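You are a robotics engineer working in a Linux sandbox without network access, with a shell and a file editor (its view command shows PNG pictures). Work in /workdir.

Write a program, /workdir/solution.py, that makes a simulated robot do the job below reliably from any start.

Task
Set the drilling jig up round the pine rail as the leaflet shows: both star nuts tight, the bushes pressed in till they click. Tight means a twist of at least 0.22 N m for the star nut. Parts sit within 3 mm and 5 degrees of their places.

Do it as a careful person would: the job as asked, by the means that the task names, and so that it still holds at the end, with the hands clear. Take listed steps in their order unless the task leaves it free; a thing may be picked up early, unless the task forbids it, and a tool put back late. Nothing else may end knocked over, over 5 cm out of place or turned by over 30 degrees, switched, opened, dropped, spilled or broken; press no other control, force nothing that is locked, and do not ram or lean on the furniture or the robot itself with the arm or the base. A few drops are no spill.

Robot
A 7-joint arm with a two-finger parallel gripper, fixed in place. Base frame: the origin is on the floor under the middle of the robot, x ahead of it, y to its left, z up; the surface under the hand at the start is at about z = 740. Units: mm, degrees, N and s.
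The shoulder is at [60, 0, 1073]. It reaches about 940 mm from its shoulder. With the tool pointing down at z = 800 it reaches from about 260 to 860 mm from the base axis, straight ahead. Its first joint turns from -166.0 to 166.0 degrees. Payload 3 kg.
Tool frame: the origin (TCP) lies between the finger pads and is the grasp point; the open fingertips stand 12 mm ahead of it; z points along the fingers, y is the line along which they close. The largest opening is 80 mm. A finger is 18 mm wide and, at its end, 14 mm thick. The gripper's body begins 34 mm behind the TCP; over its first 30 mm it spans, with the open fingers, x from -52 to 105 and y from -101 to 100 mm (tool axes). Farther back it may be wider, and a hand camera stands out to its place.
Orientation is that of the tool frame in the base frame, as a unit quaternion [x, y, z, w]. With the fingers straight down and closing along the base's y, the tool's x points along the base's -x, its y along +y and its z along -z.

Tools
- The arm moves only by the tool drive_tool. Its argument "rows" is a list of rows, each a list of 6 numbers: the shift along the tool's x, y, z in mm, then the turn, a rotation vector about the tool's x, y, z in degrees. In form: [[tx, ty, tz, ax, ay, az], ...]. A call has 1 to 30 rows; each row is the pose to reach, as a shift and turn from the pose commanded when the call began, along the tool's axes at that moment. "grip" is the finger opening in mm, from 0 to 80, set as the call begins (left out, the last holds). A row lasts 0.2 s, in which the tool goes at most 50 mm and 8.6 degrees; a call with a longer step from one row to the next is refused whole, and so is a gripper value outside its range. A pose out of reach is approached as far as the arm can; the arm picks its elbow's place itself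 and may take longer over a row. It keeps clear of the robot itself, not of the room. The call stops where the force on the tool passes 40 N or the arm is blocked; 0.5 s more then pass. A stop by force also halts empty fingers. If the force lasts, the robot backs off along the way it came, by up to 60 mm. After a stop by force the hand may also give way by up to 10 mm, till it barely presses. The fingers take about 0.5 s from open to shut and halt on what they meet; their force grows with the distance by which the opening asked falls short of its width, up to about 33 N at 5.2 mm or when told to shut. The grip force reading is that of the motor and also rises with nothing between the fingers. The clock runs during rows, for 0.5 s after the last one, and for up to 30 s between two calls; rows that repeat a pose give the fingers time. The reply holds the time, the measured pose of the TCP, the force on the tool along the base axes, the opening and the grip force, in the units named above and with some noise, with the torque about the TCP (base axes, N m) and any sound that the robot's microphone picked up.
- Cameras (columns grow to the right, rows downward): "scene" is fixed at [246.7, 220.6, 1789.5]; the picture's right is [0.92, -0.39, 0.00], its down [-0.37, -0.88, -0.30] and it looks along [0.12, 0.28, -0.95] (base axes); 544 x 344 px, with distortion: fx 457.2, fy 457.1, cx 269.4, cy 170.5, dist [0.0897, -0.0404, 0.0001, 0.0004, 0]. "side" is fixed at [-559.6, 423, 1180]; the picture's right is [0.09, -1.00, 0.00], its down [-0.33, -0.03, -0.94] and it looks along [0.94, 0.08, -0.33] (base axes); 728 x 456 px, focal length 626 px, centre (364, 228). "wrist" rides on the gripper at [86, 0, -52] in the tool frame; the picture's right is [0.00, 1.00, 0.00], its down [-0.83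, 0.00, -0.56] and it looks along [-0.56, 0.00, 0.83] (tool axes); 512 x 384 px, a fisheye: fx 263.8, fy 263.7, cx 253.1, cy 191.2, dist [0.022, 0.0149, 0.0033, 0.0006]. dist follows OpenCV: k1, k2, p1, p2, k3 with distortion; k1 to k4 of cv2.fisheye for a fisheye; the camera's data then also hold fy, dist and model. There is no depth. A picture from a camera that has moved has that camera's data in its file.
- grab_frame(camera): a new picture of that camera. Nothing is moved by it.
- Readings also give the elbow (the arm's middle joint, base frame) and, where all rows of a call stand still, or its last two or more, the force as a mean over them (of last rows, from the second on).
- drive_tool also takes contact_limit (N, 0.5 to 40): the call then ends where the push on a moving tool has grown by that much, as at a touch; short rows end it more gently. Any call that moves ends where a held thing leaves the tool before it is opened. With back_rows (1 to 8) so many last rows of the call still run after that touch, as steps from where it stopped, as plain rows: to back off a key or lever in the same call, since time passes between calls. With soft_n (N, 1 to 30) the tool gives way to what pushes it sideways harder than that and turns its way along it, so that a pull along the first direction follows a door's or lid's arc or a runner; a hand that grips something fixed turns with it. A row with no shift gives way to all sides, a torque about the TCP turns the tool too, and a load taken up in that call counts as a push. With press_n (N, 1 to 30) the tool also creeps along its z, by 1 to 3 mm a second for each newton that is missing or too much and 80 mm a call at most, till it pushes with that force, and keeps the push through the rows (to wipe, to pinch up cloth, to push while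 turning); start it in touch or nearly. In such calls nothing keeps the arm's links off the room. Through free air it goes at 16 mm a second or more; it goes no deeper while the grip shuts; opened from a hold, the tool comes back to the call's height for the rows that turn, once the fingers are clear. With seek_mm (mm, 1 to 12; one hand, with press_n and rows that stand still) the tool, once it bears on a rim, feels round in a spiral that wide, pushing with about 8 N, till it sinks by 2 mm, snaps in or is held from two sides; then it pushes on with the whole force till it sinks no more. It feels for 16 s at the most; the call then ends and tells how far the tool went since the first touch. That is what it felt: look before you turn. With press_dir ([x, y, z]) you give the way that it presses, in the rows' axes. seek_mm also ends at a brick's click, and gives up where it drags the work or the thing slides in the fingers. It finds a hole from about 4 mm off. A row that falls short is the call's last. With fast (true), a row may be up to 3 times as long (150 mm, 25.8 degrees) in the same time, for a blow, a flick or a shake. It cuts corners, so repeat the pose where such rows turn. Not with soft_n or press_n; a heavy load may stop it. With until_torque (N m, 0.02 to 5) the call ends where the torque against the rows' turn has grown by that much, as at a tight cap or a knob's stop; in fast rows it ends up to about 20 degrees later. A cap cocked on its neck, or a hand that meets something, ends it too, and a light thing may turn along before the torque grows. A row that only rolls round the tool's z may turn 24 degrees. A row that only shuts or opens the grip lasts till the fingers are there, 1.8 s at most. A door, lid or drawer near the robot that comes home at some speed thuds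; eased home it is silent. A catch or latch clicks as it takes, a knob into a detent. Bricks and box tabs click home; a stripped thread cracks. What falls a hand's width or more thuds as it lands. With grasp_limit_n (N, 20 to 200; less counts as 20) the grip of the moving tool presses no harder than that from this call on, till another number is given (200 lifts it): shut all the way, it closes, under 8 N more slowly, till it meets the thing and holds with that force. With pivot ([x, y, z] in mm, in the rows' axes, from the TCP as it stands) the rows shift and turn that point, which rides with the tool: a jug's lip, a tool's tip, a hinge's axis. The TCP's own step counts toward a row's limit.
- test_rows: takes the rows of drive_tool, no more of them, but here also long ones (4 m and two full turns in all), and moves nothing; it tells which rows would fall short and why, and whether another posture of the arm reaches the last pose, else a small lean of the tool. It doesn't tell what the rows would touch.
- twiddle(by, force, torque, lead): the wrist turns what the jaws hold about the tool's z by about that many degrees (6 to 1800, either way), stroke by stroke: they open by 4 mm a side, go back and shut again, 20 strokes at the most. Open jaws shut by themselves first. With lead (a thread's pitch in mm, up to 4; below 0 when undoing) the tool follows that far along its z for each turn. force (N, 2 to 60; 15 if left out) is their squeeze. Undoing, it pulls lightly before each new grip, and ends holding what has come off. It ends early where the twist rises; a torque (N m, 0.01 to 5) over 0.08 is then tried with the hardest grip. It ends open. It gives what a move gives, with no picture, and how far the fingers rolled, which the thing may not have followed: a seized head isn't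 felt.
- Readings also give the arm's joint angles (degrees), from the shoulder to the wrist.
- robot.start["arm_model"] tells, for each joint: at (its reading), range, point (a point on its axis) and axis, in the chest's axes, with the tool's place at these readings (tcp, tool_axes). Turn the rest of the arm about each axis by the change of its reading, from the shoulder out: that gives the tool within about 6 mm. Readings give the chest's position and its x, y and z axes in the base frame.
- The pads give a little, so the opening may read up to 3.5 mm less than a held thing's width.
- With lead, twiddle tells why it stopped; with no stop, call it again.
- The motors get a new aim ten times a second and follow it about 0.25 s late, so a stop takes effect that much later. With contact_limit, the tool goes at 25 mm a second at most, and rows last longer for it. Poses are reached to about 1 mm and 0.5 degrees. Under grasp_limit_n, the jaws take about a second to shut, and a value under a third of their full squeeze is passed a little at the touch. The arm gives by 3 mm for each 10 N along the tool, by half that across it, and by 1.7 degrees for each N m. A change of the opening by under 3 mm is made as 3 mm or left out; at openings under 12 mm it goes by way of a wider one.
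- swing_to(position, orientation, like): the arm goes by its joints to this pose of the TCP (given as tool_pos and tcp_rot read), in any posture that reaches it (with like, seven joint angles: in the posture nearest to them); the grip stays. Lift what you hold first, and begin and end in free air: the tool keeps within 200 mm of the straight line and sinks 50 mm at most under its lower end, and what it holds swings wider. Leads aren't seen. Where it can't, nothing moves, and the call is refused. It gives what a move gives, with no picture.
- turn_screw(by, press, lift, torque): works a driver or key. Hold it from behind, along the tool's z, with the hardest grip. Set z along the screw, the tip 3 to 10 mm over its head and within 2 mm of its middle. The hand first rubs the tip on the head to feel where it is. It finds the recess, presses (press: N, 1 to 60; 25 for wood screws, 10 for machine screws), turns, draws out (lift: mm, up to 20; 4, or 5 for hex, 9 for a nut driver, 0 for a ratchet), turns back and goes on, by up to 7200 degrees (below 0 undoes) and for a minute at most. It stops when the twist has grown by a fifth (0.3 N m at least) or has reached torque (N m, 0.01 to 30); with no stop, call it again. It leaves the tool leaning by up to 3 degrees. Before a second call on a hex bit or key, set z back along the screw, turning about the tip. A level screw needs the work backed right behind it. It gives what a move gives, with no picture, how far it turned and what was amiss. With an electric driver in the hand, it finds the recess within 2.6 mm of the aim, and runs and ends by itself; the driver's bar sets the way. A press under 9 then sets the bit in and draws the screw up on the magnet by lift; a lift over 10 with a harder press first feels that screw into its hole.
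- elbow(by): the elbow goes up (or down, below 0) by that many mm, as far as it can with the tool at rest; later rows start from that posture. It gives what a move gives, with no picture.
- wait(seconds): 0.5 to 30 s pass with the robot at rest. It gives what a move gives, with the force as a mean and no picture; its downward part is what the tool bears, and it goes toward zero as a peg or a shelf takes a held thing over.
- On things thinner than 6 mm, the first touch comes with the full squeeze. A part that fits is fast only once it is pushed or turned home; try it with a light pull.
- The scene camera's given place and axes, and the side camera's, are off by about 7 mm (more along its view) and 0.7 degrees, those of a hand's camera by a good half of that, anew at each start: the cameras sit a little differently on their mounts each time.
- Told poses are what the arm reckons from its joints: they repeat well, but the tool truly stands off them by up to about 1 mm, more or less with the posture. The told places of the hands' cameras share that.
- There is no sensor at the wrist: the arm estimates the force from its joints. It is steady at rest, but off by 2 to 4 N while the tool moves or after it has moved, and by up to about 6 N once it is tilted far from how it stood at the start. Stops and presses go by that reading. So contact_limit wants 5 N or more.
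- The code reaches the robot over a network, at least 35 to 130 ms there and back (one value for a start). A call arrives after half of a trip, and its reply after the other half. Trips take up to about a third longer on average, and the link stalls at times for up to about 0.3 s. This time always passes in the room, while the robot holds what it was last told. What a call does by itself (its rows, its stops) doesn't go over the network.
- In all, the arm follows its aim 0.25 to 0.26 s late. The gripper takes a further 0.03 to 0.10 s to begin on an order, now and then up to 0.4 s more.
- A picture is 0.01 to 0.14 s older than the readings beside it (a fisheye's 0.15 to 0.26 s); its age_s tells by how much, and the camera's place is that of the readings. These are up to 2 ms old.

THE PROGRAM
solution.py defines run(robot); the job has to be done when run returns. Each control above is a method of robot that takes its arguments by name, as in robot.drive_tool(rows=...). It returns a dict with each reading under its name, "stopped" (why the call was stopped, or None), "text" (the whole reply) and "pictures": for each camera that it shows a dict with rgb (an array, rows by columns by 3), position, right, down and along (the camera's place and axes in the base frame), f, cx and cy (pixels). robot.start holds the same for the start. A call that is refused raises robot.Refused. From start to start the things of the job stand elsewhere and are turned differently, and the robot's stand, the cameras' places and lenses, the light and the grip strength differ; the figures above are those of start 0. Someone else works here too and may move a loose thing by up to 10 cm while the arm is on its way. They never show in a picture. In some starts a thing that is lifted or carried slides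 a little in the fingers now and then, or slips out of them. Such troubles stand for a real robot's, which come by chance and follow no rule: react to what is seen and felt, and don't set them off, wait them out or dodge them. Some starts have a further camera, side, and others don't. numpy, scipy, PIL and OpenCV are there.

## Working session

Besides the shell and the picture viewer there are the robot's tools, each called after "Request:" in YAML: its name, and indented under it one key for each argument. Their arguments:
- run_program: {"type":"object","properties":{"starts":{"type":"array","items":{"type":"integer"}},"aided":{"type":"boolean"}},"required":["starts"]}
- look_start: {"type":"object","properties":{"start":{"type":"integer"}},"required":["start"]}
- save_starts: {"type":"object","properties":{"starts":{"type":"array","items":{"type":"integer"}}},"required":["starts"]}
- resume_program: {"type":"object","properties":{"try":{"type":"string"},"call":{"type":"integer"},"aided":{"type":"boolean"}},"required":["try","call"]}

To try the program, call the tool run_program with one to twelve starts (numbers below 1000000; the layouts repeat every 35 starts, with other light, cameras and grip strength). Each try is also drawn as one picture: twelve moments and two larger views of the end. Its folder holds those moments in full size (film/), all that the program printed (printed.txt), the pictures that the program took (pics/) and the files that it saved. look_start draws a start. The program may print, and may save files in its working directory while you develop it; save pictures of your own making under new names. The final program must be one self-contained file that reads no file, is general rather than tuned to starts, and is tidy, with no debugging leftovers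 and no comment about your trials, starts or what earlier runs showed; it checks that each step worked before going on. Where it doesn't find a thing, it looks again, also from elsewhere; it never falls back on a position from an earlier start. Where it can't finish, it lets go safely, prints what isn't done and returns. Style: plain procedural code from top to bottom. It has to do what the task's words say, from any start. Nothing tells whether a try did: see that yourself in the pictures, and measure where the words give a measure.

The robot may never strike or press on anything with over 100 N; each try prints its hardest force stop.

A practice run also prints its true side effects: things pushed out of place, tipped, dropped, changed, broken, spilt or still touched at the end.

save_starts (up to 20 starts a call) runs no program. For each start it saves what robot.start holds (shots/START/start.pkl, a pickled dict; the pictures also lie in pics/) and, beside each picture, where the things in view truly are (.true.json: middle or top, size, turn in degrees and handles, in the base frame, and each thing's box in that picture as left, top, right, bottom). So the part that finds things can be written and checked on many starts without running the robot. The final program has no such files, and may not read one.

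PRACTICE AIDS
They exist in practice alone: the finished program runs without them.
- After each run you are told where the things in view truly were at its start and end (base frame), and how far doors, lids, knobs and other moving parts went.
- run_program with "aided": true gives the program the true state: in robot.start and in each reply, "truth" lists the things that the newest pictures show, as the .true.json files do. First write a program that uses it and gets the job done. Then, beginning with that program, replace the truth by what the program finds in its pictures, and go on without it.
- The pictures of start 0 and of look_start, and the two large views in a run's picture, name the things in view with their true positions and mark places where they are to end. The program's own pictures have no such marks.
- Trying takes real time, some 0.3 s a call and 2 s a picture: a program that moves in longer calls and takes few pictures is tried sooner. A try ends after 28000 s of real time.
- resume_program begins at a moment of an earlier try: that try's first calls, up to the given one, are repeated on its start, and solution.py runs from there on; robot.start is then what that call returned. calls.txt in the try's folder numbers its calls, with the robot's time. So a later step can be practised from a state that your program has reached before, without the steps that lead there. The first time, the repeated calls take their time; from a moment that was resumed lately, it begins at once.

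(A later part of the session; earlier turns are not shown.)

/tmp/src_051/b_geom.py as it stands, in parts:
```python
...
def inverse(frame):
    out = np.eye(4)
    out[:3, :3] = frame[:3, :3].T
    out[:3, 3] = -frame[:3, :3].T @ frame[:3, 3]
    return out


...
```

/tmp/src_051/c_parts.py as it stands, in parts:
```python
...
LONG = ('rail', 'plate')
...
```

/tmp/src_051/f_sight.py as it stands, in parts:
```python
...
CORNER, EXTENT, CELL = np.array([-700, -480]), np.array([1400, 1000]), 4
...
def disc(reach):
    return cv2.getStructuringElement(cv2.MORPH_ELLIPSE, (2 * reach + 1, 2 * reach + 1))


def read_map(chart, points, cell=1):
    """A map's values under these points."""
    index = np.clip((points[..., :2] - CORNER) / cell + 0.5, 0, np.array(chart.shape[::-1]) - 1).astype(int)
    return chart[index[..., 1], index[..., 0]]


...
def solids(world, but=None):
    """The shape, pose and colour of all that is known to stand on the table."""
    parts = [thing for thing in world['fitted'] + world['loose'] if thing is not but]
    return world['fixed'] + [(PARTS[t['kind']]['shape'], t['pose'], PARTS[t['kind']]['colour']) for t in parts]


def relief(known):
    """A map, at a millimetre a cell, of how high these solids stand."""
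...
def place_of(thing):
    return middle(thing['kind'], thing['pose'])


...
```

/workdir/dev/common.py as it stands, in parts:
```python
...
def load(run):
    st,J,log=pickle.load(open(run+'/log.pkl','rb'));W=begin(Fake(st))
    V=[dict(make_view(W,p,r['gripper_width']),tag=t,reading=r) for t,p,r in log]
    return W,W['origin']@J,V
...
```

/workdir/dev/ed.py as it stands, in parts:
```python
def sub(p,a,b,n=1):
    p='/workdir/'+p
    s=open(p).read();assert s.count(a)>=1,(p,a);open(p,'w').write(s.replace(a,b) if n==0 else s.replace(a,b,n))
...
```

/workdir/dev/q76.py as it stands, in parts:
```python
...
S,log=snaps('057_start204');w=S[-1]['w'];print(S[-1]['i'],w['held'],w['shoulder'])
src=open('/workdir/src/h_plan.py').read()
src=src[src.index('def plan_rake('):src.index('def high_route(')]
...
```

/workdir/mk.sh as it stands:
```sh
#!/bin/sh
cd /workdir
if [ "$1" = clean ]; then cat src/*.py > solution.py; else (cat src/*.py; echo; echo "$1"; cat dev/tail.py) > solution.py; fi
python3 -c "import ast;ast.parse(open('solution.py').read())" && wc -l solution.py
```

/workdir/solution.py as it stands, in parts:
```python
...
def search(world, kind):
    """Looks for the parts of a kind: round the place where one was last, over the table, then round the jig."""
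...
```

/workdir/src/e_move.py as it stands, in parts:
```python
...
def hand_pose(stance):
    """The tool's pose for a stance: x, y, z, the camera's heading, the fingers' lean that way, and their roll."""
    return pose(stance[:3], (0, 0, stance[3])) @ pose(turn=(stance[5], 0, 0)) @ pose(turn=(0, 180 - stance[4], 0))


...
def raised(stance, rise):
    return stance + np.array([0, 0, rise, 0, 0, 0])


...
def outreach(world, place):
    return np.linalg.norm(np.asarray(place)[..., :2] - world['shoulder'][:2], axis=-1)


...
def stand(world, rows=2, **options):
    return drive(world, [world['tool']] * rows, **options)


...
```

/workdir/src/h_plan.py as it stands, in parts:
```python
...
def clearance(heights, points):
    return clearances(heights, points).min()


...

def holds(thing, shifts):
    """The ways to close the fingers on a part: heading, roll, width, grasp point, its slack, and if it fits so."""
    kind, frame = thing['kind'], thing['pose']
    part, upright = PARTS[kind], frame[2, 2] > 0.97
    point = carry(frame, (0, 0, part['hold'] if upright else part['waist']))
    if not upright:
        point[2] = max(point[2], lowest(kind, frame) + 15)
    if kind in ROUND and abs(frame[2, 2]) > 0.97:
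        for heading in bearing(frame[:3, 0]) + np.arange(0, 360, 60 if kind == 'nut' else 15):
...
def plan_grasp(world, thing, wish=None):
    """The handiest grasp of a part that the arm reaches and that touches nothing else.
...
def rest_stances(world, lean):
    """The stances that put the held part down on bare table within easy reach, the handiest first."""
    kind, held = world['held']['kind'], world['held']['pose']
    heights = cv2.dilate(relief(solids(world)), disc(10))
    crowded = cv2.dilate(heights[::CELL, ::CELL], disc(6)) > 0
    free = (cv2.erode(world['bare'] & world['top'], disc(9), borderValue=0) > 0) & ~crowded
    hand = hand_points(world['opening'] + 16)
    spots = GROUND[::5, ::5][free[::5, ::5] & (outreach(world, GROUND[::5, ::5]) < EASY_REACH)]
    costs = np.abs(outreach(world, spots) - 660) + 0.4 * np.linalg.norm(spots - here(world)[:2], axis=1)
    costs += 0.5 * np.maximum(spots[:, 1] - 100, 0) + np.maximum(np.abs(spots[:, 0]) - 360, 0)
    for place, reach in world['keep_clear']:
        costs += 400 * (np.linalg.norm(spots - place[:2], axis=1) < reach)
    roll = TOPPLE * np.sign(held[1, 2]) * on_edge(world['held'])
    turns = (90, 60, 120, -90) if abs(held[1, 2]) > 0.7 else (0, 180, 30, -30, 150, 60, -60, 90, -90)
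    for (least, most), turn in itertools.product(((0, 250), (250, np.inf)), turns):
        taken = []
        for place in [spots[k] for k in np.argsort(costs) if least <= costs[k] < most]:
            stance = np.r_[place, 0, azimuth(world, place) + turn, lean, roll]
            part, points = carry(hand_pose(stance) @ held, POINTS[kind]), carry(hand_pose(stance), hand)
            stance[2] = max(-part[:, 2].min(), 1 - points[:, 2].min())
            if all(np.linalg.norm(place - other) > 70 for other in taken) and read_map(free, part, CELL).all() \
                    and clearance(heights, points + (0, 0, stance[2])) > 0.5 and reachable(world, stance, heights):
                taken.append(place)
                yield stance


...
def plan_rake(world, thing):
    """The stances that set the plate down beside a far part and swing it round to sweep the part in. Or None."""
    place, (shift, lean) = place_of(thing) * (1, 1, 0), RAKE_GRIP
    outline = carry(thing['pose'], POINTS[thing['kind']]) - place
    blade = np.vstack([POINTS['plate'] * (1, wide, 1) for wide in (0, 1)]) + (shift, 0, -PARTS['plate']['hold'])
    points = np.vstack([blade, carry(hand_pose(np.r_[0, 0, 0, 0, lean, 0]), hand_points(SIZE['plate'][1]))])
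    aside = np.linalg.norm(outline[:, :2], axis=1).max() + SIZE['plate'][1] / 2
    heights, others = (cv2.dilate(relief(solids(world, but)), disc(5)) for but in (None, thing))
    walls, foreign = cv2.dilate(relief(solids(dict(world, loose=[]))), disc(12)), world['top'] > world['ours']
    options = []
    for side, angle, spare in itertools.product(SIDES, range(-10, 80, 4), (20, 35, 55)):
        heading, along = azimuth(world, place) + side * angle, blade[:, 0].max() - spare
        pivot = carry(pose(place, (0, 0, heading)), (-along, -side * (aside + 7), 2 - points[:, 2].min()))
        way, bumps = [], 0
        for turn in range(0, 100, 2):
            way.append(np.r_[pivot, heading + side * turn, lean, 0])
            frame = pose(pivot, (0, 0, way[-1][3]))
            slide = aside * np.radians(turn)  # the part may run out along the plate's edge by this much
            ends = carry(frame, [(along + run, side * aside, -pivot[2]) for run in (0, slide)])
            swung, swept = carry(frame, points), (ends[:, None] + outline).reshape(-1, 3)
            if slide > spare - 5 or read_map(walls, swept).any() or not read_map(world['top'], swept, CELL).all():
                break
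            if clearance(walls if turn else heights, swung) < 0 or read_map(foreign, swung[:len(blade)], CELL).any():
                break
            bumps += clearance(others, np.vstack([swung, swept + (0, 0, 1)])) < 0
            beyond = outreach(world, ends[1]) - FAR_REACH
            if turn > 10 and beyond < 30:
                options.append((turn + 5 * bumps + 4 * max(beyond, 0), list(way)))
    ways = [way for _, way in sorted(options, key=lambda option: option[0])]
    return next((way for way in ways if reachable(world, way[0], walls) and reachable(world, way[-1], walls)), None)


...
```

View /workdir/runs/061_start224/film.png

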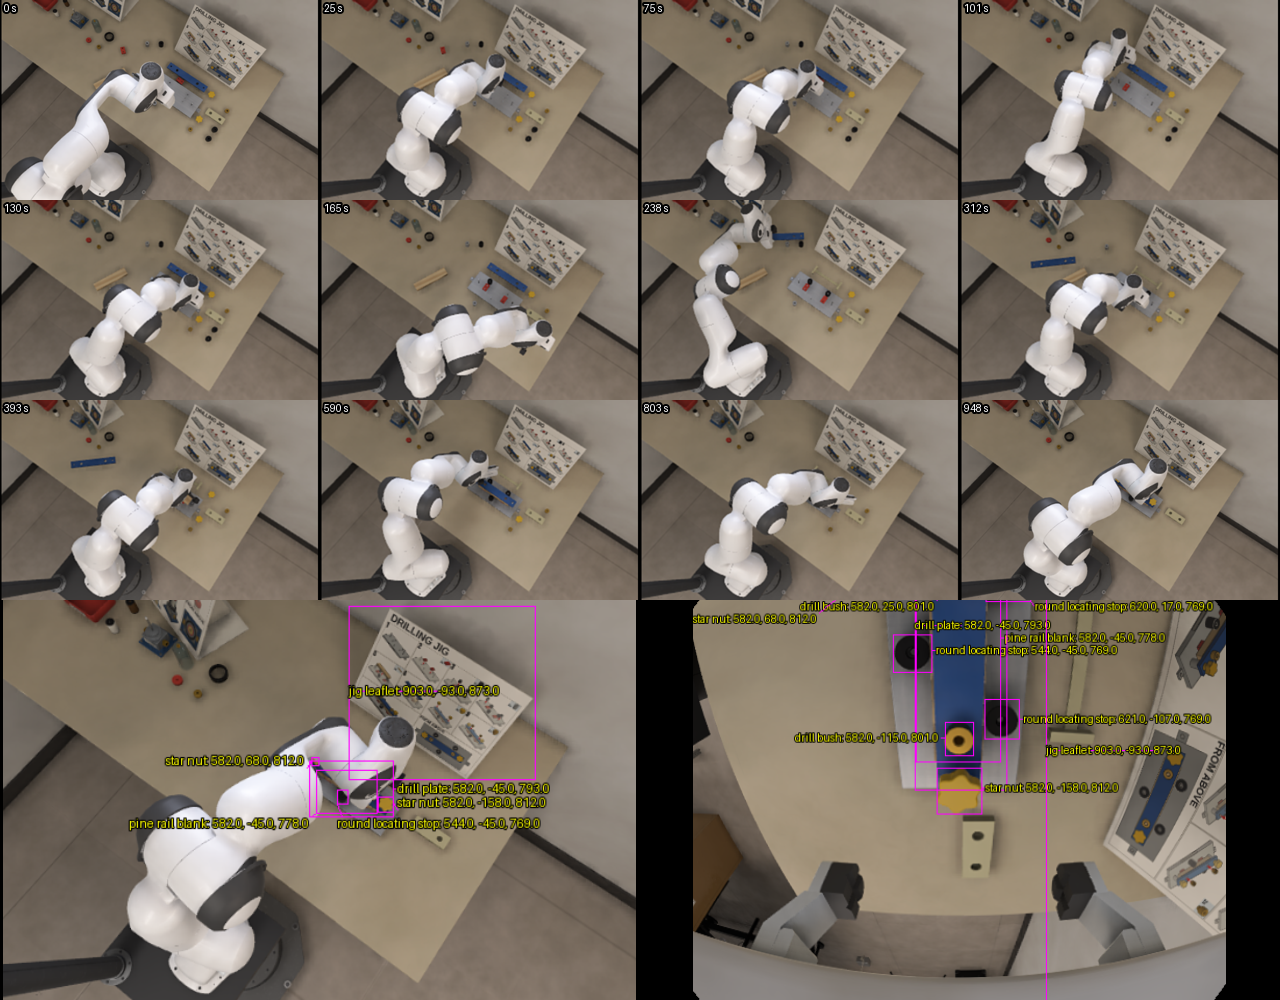

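```bash
cd /workdir && python3 - <<'E'
exec(open('dev/ed.py').read())
sub('src/h_plan.py','''def holds(thing, shifts):''','''def fenced(world, heights):
    """A map of heights with a high wall added where another job's things may stand."""
    foreign = np.repeat(np.repeat(world['top'] > world['ours'], CELL, axis=0), CELL, axis=1)
    return np.where(foreign, np.float32(300), heights)


def holds(thing, shifts):''')
sub('src/h_plan.py',"""    heights = cv2.dilate(relief(solids(world)), disc(10))
    crowded""","""    heights = cv2.dilate(fenced(world, relief(solids(world))), disc(10))
    crowded""")
sub('src/h_plan.py',"""    walls, foreign = cv2.dilate(relief(solids(dict(world, loose=[]))), disc(12)), world['top'] > world['ours']
""","""    walls = cv2.dilate(fenced(world, relief(solids(dict(world, loose=[])))), disc(12))
""")
sub('src/h_plan.py',"""            if slide > spare - 5 or read_map(walls, swept).any() or not read_map(world['top'], swept, CELL).all():
                break
            if clearance(walls if turn else heights, swung) < 0 or read_map(foreign, swung[:len(blade)], CELL).any():
                break
""","""            if slide > spare - 5 or clearance(walls if turn else heights, swung) < 0 \\
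                    or read_map(walls, swept).any() or not read_map(world['top'], swept, CELL).all():
                break
""")
E
awk 'length>120' src/*.py
cat > dev/q77.py <<'E'
exec(open('/workdir/dev/rp.py').read())
# rest places with and without the fence, for every part of many stocks
f0=fenced;n=diff=none0=none1=0
for f in sorted(glob.glob('/workdir/runs/*/stock.pkl'))[int(sys.argv[1])::2]:
    w0=pickle.load(open(f,'rb'));w0['keep_clear']=[]
    for t in w0['loose']:
        if t['kind'] not in LONG and outreach(w0,place_of(t))<760: continue
        g=plan_grasp(w0,t)
        if not g: continue
        w=dict(w0,loose=[o for o in w0['loose'] if o is not t],opening=g['width'],tool=hand_pose(raised(g['stance'],30)),held={'kind':t['kind'],'pose':inverse(hand_pose(g['stance']))@g['pose']})
        r=[]
        for fn in (lambda w,h:h,f0):
            fenced=fn;r.append(next(rest_stances(w,g['stance'][4]),None))
        n+=1;none0+=r[0] is None;none1+=r[1] is None
        if (r[0] is None)!=(r[1] is None) or (r[0] is not None and np.abs(r[0]-r[1]).max()>1):
            diff+=1;print(f[14:26],t['kind'],place_of(t)[:2].round(),[None if x is None else x.round().tolist() for x in r])
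print(n,diff,none0,none1)
E
(OMP_NUM_THREADS=1 python3 dev/q77.py 0 > /tmp/o0 & OMP_NUM_THREADS=1 python3 dev/q77.py 1 > /tmp/o1; wait); cat /tmp/o0 /tmp/o1 | cut -c1-170
(OMP_NUM_THREADS=1 python3 dev/q74.py 0 20 > /tmp/o0 & OMP_NUM_THREADS=1 python3 dev/q74.py 1 20 > /tmp/o1; wait); tail -qn1 /tmp/o0 /tmp/o1
```

```text
048_start148 plate [ -0. 123.] [[-360.0, 140.0, 14.0, 176.0, 0.0, 0.0], [-460.0, -140.0, 14.0, 168.0, 0.0, 0.0]]
049_start158 rail [-291. -100.] [[-460.0, -100.0, 17.0, 276.0, 0.0, 0.0], [-420.0, -200.0, 17.0, 129.0, 0.0, 0.0]]
049_start160 rail [-301.   15.] [[-380.0, -120.0, 17.0, 143.0, 0.0, 0.0], [-380.0, -160.0, 17.0, 146.0, 0.0, 0.0]]
049_start162 rail [-204. -202.] [[-380.0, -60.0, 17.0, 126.0, 0.0, 0.0], [-400.0, -80.0, 17.0, 99.0, 0.0, 0.0]]
049_start164 rail [-258.  273.] [[-380.0, -20.0, 17.0, 127.0, -20.0, 0.0], [-360.0, -60.0, 17.0, 128.0, -20.0, 0.0]]
050_start172 plate [  0. 123.] [[-400.0, 80.0, 14.0, 113.0, 0.0, 0.0], [280.0, -140.0, 14.0, 42.0, 0.0, 0.0]]
050_start178 plate [ -0. 123.] [[-400.0, 20.0, 14.0, 112.0, 0.0, 0.0], [-380.0, 0.0, 14.0, 111.0, 0.0, 0.0]]
73 7 0 0
048_start145 plate [  0. 123.] [[-420.0, -160.0, 14.0, 122.0, 0.0, 0.0], [-440.0, -200.0, 13.0, 157.0, 0.0, 0.0]]
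048_start147 rail [-369.  -71.] [[-440.0, -220.0, 17.0, 148.0, 0.0, 0.0], [-360.0, -240.0, 17.0, 175.0, 0.0, 0.0]]
048_start151 plate [  0. 123.] [[-420.0, -20.0, 14.0, 100.0, 0.0, 0.0], [-380.0, -160.0, 14.0, 136.0, 0.0, 0.0]]
048_start151 rail [-186. -174.] [[-380.0, -80.0, 17.0, 131.0, 0.0, 0.0], [-360.0, -180.0, 17.0, 137.0, 0.0, 0.0]]
048_start153 rail [-316. -178.] [[-400.0, 20.0, 17.0, 120.0, 0.0, 0.0], [-420.0, -200.0, 17.0, 133.0, 0.0, 0.0]]
048_start153 plate [ -0. 123.] [[-500.0, -180.0, 14.0, 137.0, 0.0, 0.0], [-20.0, -180.0, 14.0, 25.0, 0.0, 0.0]]
049_start157 rail [-352. -106.] [[-480.0, -180.0, 17.0, 136.0, 0.0, 0.0], [-400.0, -200.0, 17.0, 162.0, 0.0, 0.0]]
049_start159 plate [  1. 123.] [[-400.0, -20.0, 14.0, 91.0, 0.0, 0.0], [-380.0, 20.0, 14.0, 58.0, 0.0, 0.0]]
049_start165 rail [-411.  175.] [[-360.0, -40.0, 17.0, 153.0, 0.0, 0.0], [-300.0, 20.0, 17.0, 85.0, 0.0, 0.0]]
050_start171 plate [  0. 123.] [[-460.0, -180.0, 14.0, 137.0, 0.0, 0.0], [-420.0, -100.0, 14.0, 188.0, 0.0, 0.0]]
050_start173 plate [  0. 123.] [[-500.0, -180.0, 14.0, 141.0, 0.0, 0.0], [-380.0, -200.0, 14.0, 164.0, 0.0, 0.0]]
050_start173 rail [-370.  -61.] [[-460.0, -200.0, 17.0, 140.0, 0.0, 0.0], [-400.0, -200.0, 17.0, 166.0, 0.0, 0.0]]
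050_start175 rail [-333. -119.] [[-440.0, -220.0, 17.0, 148.0, 0.0, 0.0], [-360.0, -220.0, 17.0, 174.0, 0.0, 0.0]]
80 13 0 0
9 14
11 14
```

```bash
cd /workdir && ./mk.sh "_FAKE=['stop','sleeve','pad'];_STOP=7"
```

```text
2150 solution.py
```

Request:
run_program:
  starts: [224,221,223,225]

```text
start 224: the program ran to its end; ended at 406 s after 216 calls; force stops 0; side effects: none; picture: runs/062_start224/film.png
truly, at the start (base frame, mm): rest pad middle [625.0, 366.0, 746.0], turned -40.0 degrees; rest pad middle [667.0, -23.0, 746.0], turned 175.0 degrees; round locating stop middle [540.0, -337.0, 753.0], turned 48.0 degrees; round locating stop middle [479.0, -337.0, 753.0], turned -120.0 degrees; round locating stop middle [791.0, 202.0, 753.0], turned -91.0 degrees; pine rail blank middle [437.0, 307.0, 750.0], turned 157.0 degrees; spacer sleeve middle [467.0, 14.0, 756.0], turned 20.0 degrees; spacer sleeve middle [740.0, 269.0, 756.0], turned 109.0 degrees; drill plate middle [705.0, -45.0, 759.0], turned -90.0 degrees; drill bush middle [463.0, -231.0, 751.0], turned 106.0 degrees; drill bush middle [669.0, -337.0, 751.0], turned 153.0 degrees; star nut middle [538.0, -238.0, 754.0], turned 18.0 degrees; star nut middle [698.0, -216.0, 754.0], turned -7.0 degrees
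truly, at the end (base frame, mm): rest pad middle [582.0, 17.0, 762.0], turned -90.0 degrees; rest pad middle [582.0, -107.0, 762.0], turned 89.0 degrees; round locating stop middle [620.0, 17.0, 769.0], turned 48.0 degrees; round locating stop middle [620.0, -107.0, 769.0], turned -136.0 degrees; round locating stop middle [544.0, -45.0, 769.0], turned -112.0 degrees; pine rail blank middle [437.0, 307.0, 750.0], turned 157.0 degrees; spacer sleeve middle [582.0, 68.0, 772.0], turned 20.0 degrees; spacer sleeve middle [582.0, -158.0, 772.0], turned 147.0 degrees; drill plate middle [565.0, 194.0, 745.0], turned 21.0 degrees; drill bush middle [463.0, -231.0, 751.0], turned 106.0 degrees; drill bush middle [669.0, -337.0, 751.0], turned 153.0 degrees; star nut middle [507.0, -297.0, 754.0], turned 18.0 degrees; star nut middle [698.0, -216.0, 754.0], turned -7.0 degrees; jig leaflet middle [903.0, -93.0, 873.0], turned -92.0 degrees
stop[-246.7, 209.4, 13.5] up1.00 yaw0 s1.00 [np.float64(742.3548646447392)]
The stop lies out of reach and is swept in with the plate.
The work was broken off: dev stop
Not done: rail, plate, nut, nut, bush, bush.

start 221: the program ran to its end; ended at 460 s after 226 calls; force stops 0; side effects: none; picture: runs/062_start221/film.png
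truly, at the start (base frame, mm): rest pad middle [773.0, 263.0, 746.0], turned -29.0 degrees; rest pad middle [604.0, 343.0, 746.0], turned 79.0 degrees; round locating stop middle [425.0, -229.0, 753.0], turned -8.0 degrees; round locating stop middle [528.0, -259.0, 753.0], turned 47.0 degrees; round locating stop middle [764.0, 176.0, 753.0], turned -22.0 degrees; pine rail blank middle [409.0, 189.0, 750.0], turned 70.0 degrees; spacer sleeve middle [664.0, 310.0, 756.0], turned -138.0 degrees; spacer sleeve middle [590.0, 232.0, 756.0], turned -97.0 degrees; drill plate middle [705.0, 5.0, 759.0], turned -90.0 degrees; drill bush middle [477.0, -28.0, 751.0], turned 58.0 degrees; drill bush middle [759.0, -129.0, 751.0], turned 69.0 degrees; star nut middle [510.0, -181.0, 754.0], turned -29.0 degrees; star nut middle [675.0, -205.0, 754.0], turned -123.0 degrees
truly, at the end (base frame, mm): rest pad middle [582.0, -57.0, 762.0], turned -90.0 degrees; rest pad middle [582.0, 67.0, 762.0], turned -90.0 degrees; round locating stop middle [620.0, -57.0, 769.0], turned -8.0 degrees; round locating stop middle [620.0, 67.0, 769.0], turned 46.0 degrees; round locating stop middle [544.0, 5.0, 769.0], turned -68.0 degrees; pine rail blank middle [409.0, 189.0, 750.0], turned 70.0 degrees; spacer sleeve middle [582.0, -108.0, 772.0], turned -138.0 degrees; spacer sleeve middle [582.0, 117.0, 772.0], turned -156.0 degrees; drill plate middle [544.0, 421.0, 745.0], turned -166.0 degrees; drill bush middle [477.0, -28.0, 751.0], turned 58.0 degrees; drill bush middle [759.0, -129.0, 751.0], turned 69.0 degrees; star nut middle [510.0, -181.0, 754.0], turned -29.0 degrees; star nut middle [675.0, -205.0, 754.0], turned -123.0 degrees; jig leaflet middle [947.0, -6.0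, 873.0], turned -90.0 degrees
pad[-258.3, 189.6, 6.0] up1.00 yaw151 s0.99 [np.float64(744.4203128825882)]
The pad has slipped out of the fingers.
The pad lies out of reach and is swept in with the plate.
The stop has slipped out of the fingers.
The work was broken off: dev stop
Not done: rail, plate, nut, nut, bush, bush.

start 223: the program ran to its end; ended at 321 s after 166 calls; force stops 0; side effects: none; picture: runs/062_start223/film.png
truly, at the start (base frame, mm): rest pad middle [367.0, 629.0, 746.0], turned 16.0 degrees; rest pad middle [287.0, 426.0, 746.0], turned 93.0 degrees; round locating stop middle [643.0, 161.0, 753.0], turned 143.0 degrees; round locating stop middle [780.0, 333.0, 753.0], turned 2.0 degrees; round locating stop middle [366.0, 760.0, 753.0], turned 148.0 degrees; pine rail blank middle [165.0, 477.0, 750.0], turned -96.0 degrees; spacer sleeve middle [444.0, 697.0, 756.0], turned -46.0 degrees; spacer sleeve middle [320.0, 503.0, 756.0], turned -150.0 degrees; drill plate middle [601.0, 467.0, 759.0], turned -45.0 degrees; drill bush middle [532.0, 145.0, 751.0], turned -151.0 degrees; drill bush middle [543.0, 204.0, 751.0], turned 18.0 degrees; star nut middle [360.0, 360.0, 754.0], turned 74.0 degrees; star nut middle [585.0, 32.0, 754.0], turned 23.0 degrees
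truly, at the end (base frame, mm): rest pad middle [470.0, 424.0, 762.0], turned -45.0 degrees; rest pad middle [558.0, 336.0, 762.0], turned 135.0 degrees; round locating stop middle [497.0, 451.0, 769.0], turned 143.0 degrees; round locating stop middle [585.0, 363.0, 769.0], turned 2.0 degrees; round locating stop middle [487.0, 353.0, 769.0], turned 102.0 degrees; pine rail blank middle [165.0, 477.0, 750.0], turned -96.0 degrees; spacer sleeve middle [594.0, 300.0, 772.0], turned -76.0 degrees; spacer sleeve middle [434.0, 460.0, 772.0], turned -149.0 degrees; drill plate middle [114.0, 637.0, 745.0], turned -150.0 degrees; drill bush middle [532.0, 145.0, 751.0], turned -151.0 degrees; drill bush middle [543.0, 204.0, 751.0], turned 18.0 degrees; star nut middle [360.0, 360.0, 754.0], turned 74.0 degrees; star nut middle [585.0, 32.0, 754.0], turned 23.0 degrees; jig leaflet middle [686.0, 659.0, 873.0], turned -46.0 degrees
stop[-373.9, 164.2, 13.5] up1.00 yaw0 s0.98 [np.float64(805.3797297875373)]
The stop lies out of reach and is swept in with the plate.
The work was broken off: dev stop
Not done: rail, plate, nut, nut, bush, bush.

start 225: the program ran to its end; ended at 375 s after 192 calls; force stops 0; side effects: none; picture: runs/062_start225/film.png
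truly, at the start (base frame, mm): rest pad middle [645.0, 399.0, 746.0], turned 64.0 degrees; rest pad middle [751.0, 442.0, 746.0], turned -62.0 degrees; round locating stop middle [453.0, -236.0, 753.0], turned -135.0 degrees; round locating stop middle [502.0, 28.0, 753.0], turned -17.0 degrees; round locating stop middle [767.0, 536.0, 753.0], turned 56.0 degrees; pine rail blank middle [458.0, 325.0, 750.0], turned 16.0 degrees; spacer sleeve middle [791.0, 296.0, 756.0], turned -166.0 degrees; spacer sleeve middle [683.0, 299.0, 756.0], turned 130.0 degrees; drill plate middle [755.0, 105.0, 759.0], turned -90.0 degrees; drill bush middle [847.0, -56.0, 751.0], turned 165.0 degrees; drill bush middle [668.0, -271.0, 751.0], turned 83.0 degrees; star nut middle [726.0, -153.0, 754.0], turned -169.0 degrees; star nut middle [387.0, -260.0, 754.0], turned -32.0 degrees
truly, at the end (base frame, mm): rest pad middle [632.0, 167.0, 762.0], turned -90.0 degrees; rest pad middle [632.0, 42.0, 762.0], turned -90.0 degrees; round locating stop middle [670.0, 43.0, 769.0], turned -136.0 degrees; round locating stop middle [670.0, 166.0, 769.0], turned -17.0 degrees; round locating stop middle [594.0, 105.0, 769.0], turned -41.0 degrees; pine rail blank middle [458.0, 325.0, 750.0], turned 16.0 degrees; spacer sleeve middle [632.0, -8.0, 772.0], turned 149.0 degrees; spacer sleeve middle [632.0, 218.0, 772.0], turned 55.0 degrees; drill plate middle [472.0, 493.0, 745.0], turned -130.0 degrees; drill bush middle [847.0, -56.0, 751.0], turned 165.0 degrees; drill bush middle [668.0, -271.0, 751.0], turned 83.0 degrees; star nut middle [726.0, -153.0, 754.0], turned -169.0 degrees; star nut middle [387.0, -260.0, 754.0], turned -32.0 degrees; jig leaflet middle [982.0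, 210.0, 873.0], turned -94.0 degrees
stop[-432.5, 134.1, 13.5] up1.00 yaw0 s0.98 [np.float64(873.3578887650273)]
The stop lies out of reach and is swept in with the plate.
The work was broken off: dev stop
Not done: rail, plate, nut, nut, bush, bush.
```

```bash
cd /workdir && ./mk.sh clean && awk 'length>120' solution.py | wc -l; python3 - <<'E'
import ast,re,collections
s=open('/workdir/solution.py').read();t=ast.parse(s)
names=collections.Counter(n.id for n in ast.walk(t) if isinstance(n,ast.Name) and isinstance(n.ctx,ast.Load))
defs=[]
for n in t.body:
    if isinstance(n,ast.FunctionDef): defs.append((n.name,n.lineno))
    elif isinstance(n,ast.Assign): defs+=[(x.id,n.lineno) for tg in n.targets for x in ast.walk(tg) if isinstance(x,ast.Name)]
    elif isinstance(n,(ast.Import,ast.ImportFrom)): defs+=[((a.asname or a.name),n.lineno) for a in n.names]
print('unused',[d for d,_ in defs if not names[d]])
line=dict(defs)
print('used before defined',{(x.id) for f in t.body for x in ast.walk(f) if isinstance(x,ast.Name) and x.id in line and line[x.id]>f.lineno})
for f in t.body:
    if isinstance(f,ast.FunctionDef):
        st={x.id for x in ast.walk(f) if isinstance(x,ast.Name) and isinstance(x.ctx,ast.Store)}|{a.arg for a in f.args.args}
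        ld={x.id for x in ast.walk(f) if isinstance(x,ast.Name) and isinstance(x.ctx,ast.Load)}
        if st-ld-{'_'}: print(f.name,st-ld)
print([l for l in s.split('\n') if re.search(r'open\(|pickle|truth|trial|start \d|TODO|debug',l)])
E
cp solution.py /tmp/final_063.py; rm -rf /tmp/src_063; cp -r src /tmp/src_063; sed -n 1,14p solution.py; grep -n "def rake_in" -A24 solution.py
```

```text
2027 solution.py
0
unused []
used before defined {'run'}
[]
"""Sets the drilling jig up round the pine rail, in the leaflet's order.

Lengths are in mm. A pose is a 4 x 4 matrix. The jig's frame lies on the table under the middle of the
base, x along the rail, y toward the leaflet, z up. Everything is measured with the hand camera, by
fitting the edges of the parts' shapes to its pictures; the camera's mount is calibrated on the base.
"""
import itertools

import cv2
import numpy as np
from scipy.ndimage import median_filter
from scipy.spatial.transform import Rotation


1979:def rake_in(world, kind):
1980-    """Brings the small parts of a kind that lie too far off within reach. Tells whether that was needed and worked."""
1981-    for attempt in range(0 if kind in LONG else 7):
1982-        search(world, kind)
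1983-        far = [thing for thing in candidates(world, kind)[:missing(world, kind)]
1984-               if outreach(world, place_of(thing)) > FAR_REACH and not plan_grasp(world, thing)]
1985-        if not far:
1986-            return attempt > 0
1987-        thing = next((thing for thing in far if plan_rake(world, thing)), None)
1988-        if thing is None:
1989-            if not make_room(world, far, plan_rake, RAKE_ROOM):
1990-                return False
1991-            continue
1992-        world['keep_clear'] = [(place_of(thing), RAKE_ROOM)]
1993-        if not strip_down(world):
1994-            return False
1995-        if take_plate(world, RAKE_GRIP):
1996-            sweep(world, thing)
1997-    return False
1998-
1999-
2000-def assemble(world):
2001-    """Finds the jig and goes through the leaflet's steps for as long as they work."""
2002-    if not (take_stock(world) or take_stock(world)):
2003-        print('The jig was not found.')
```

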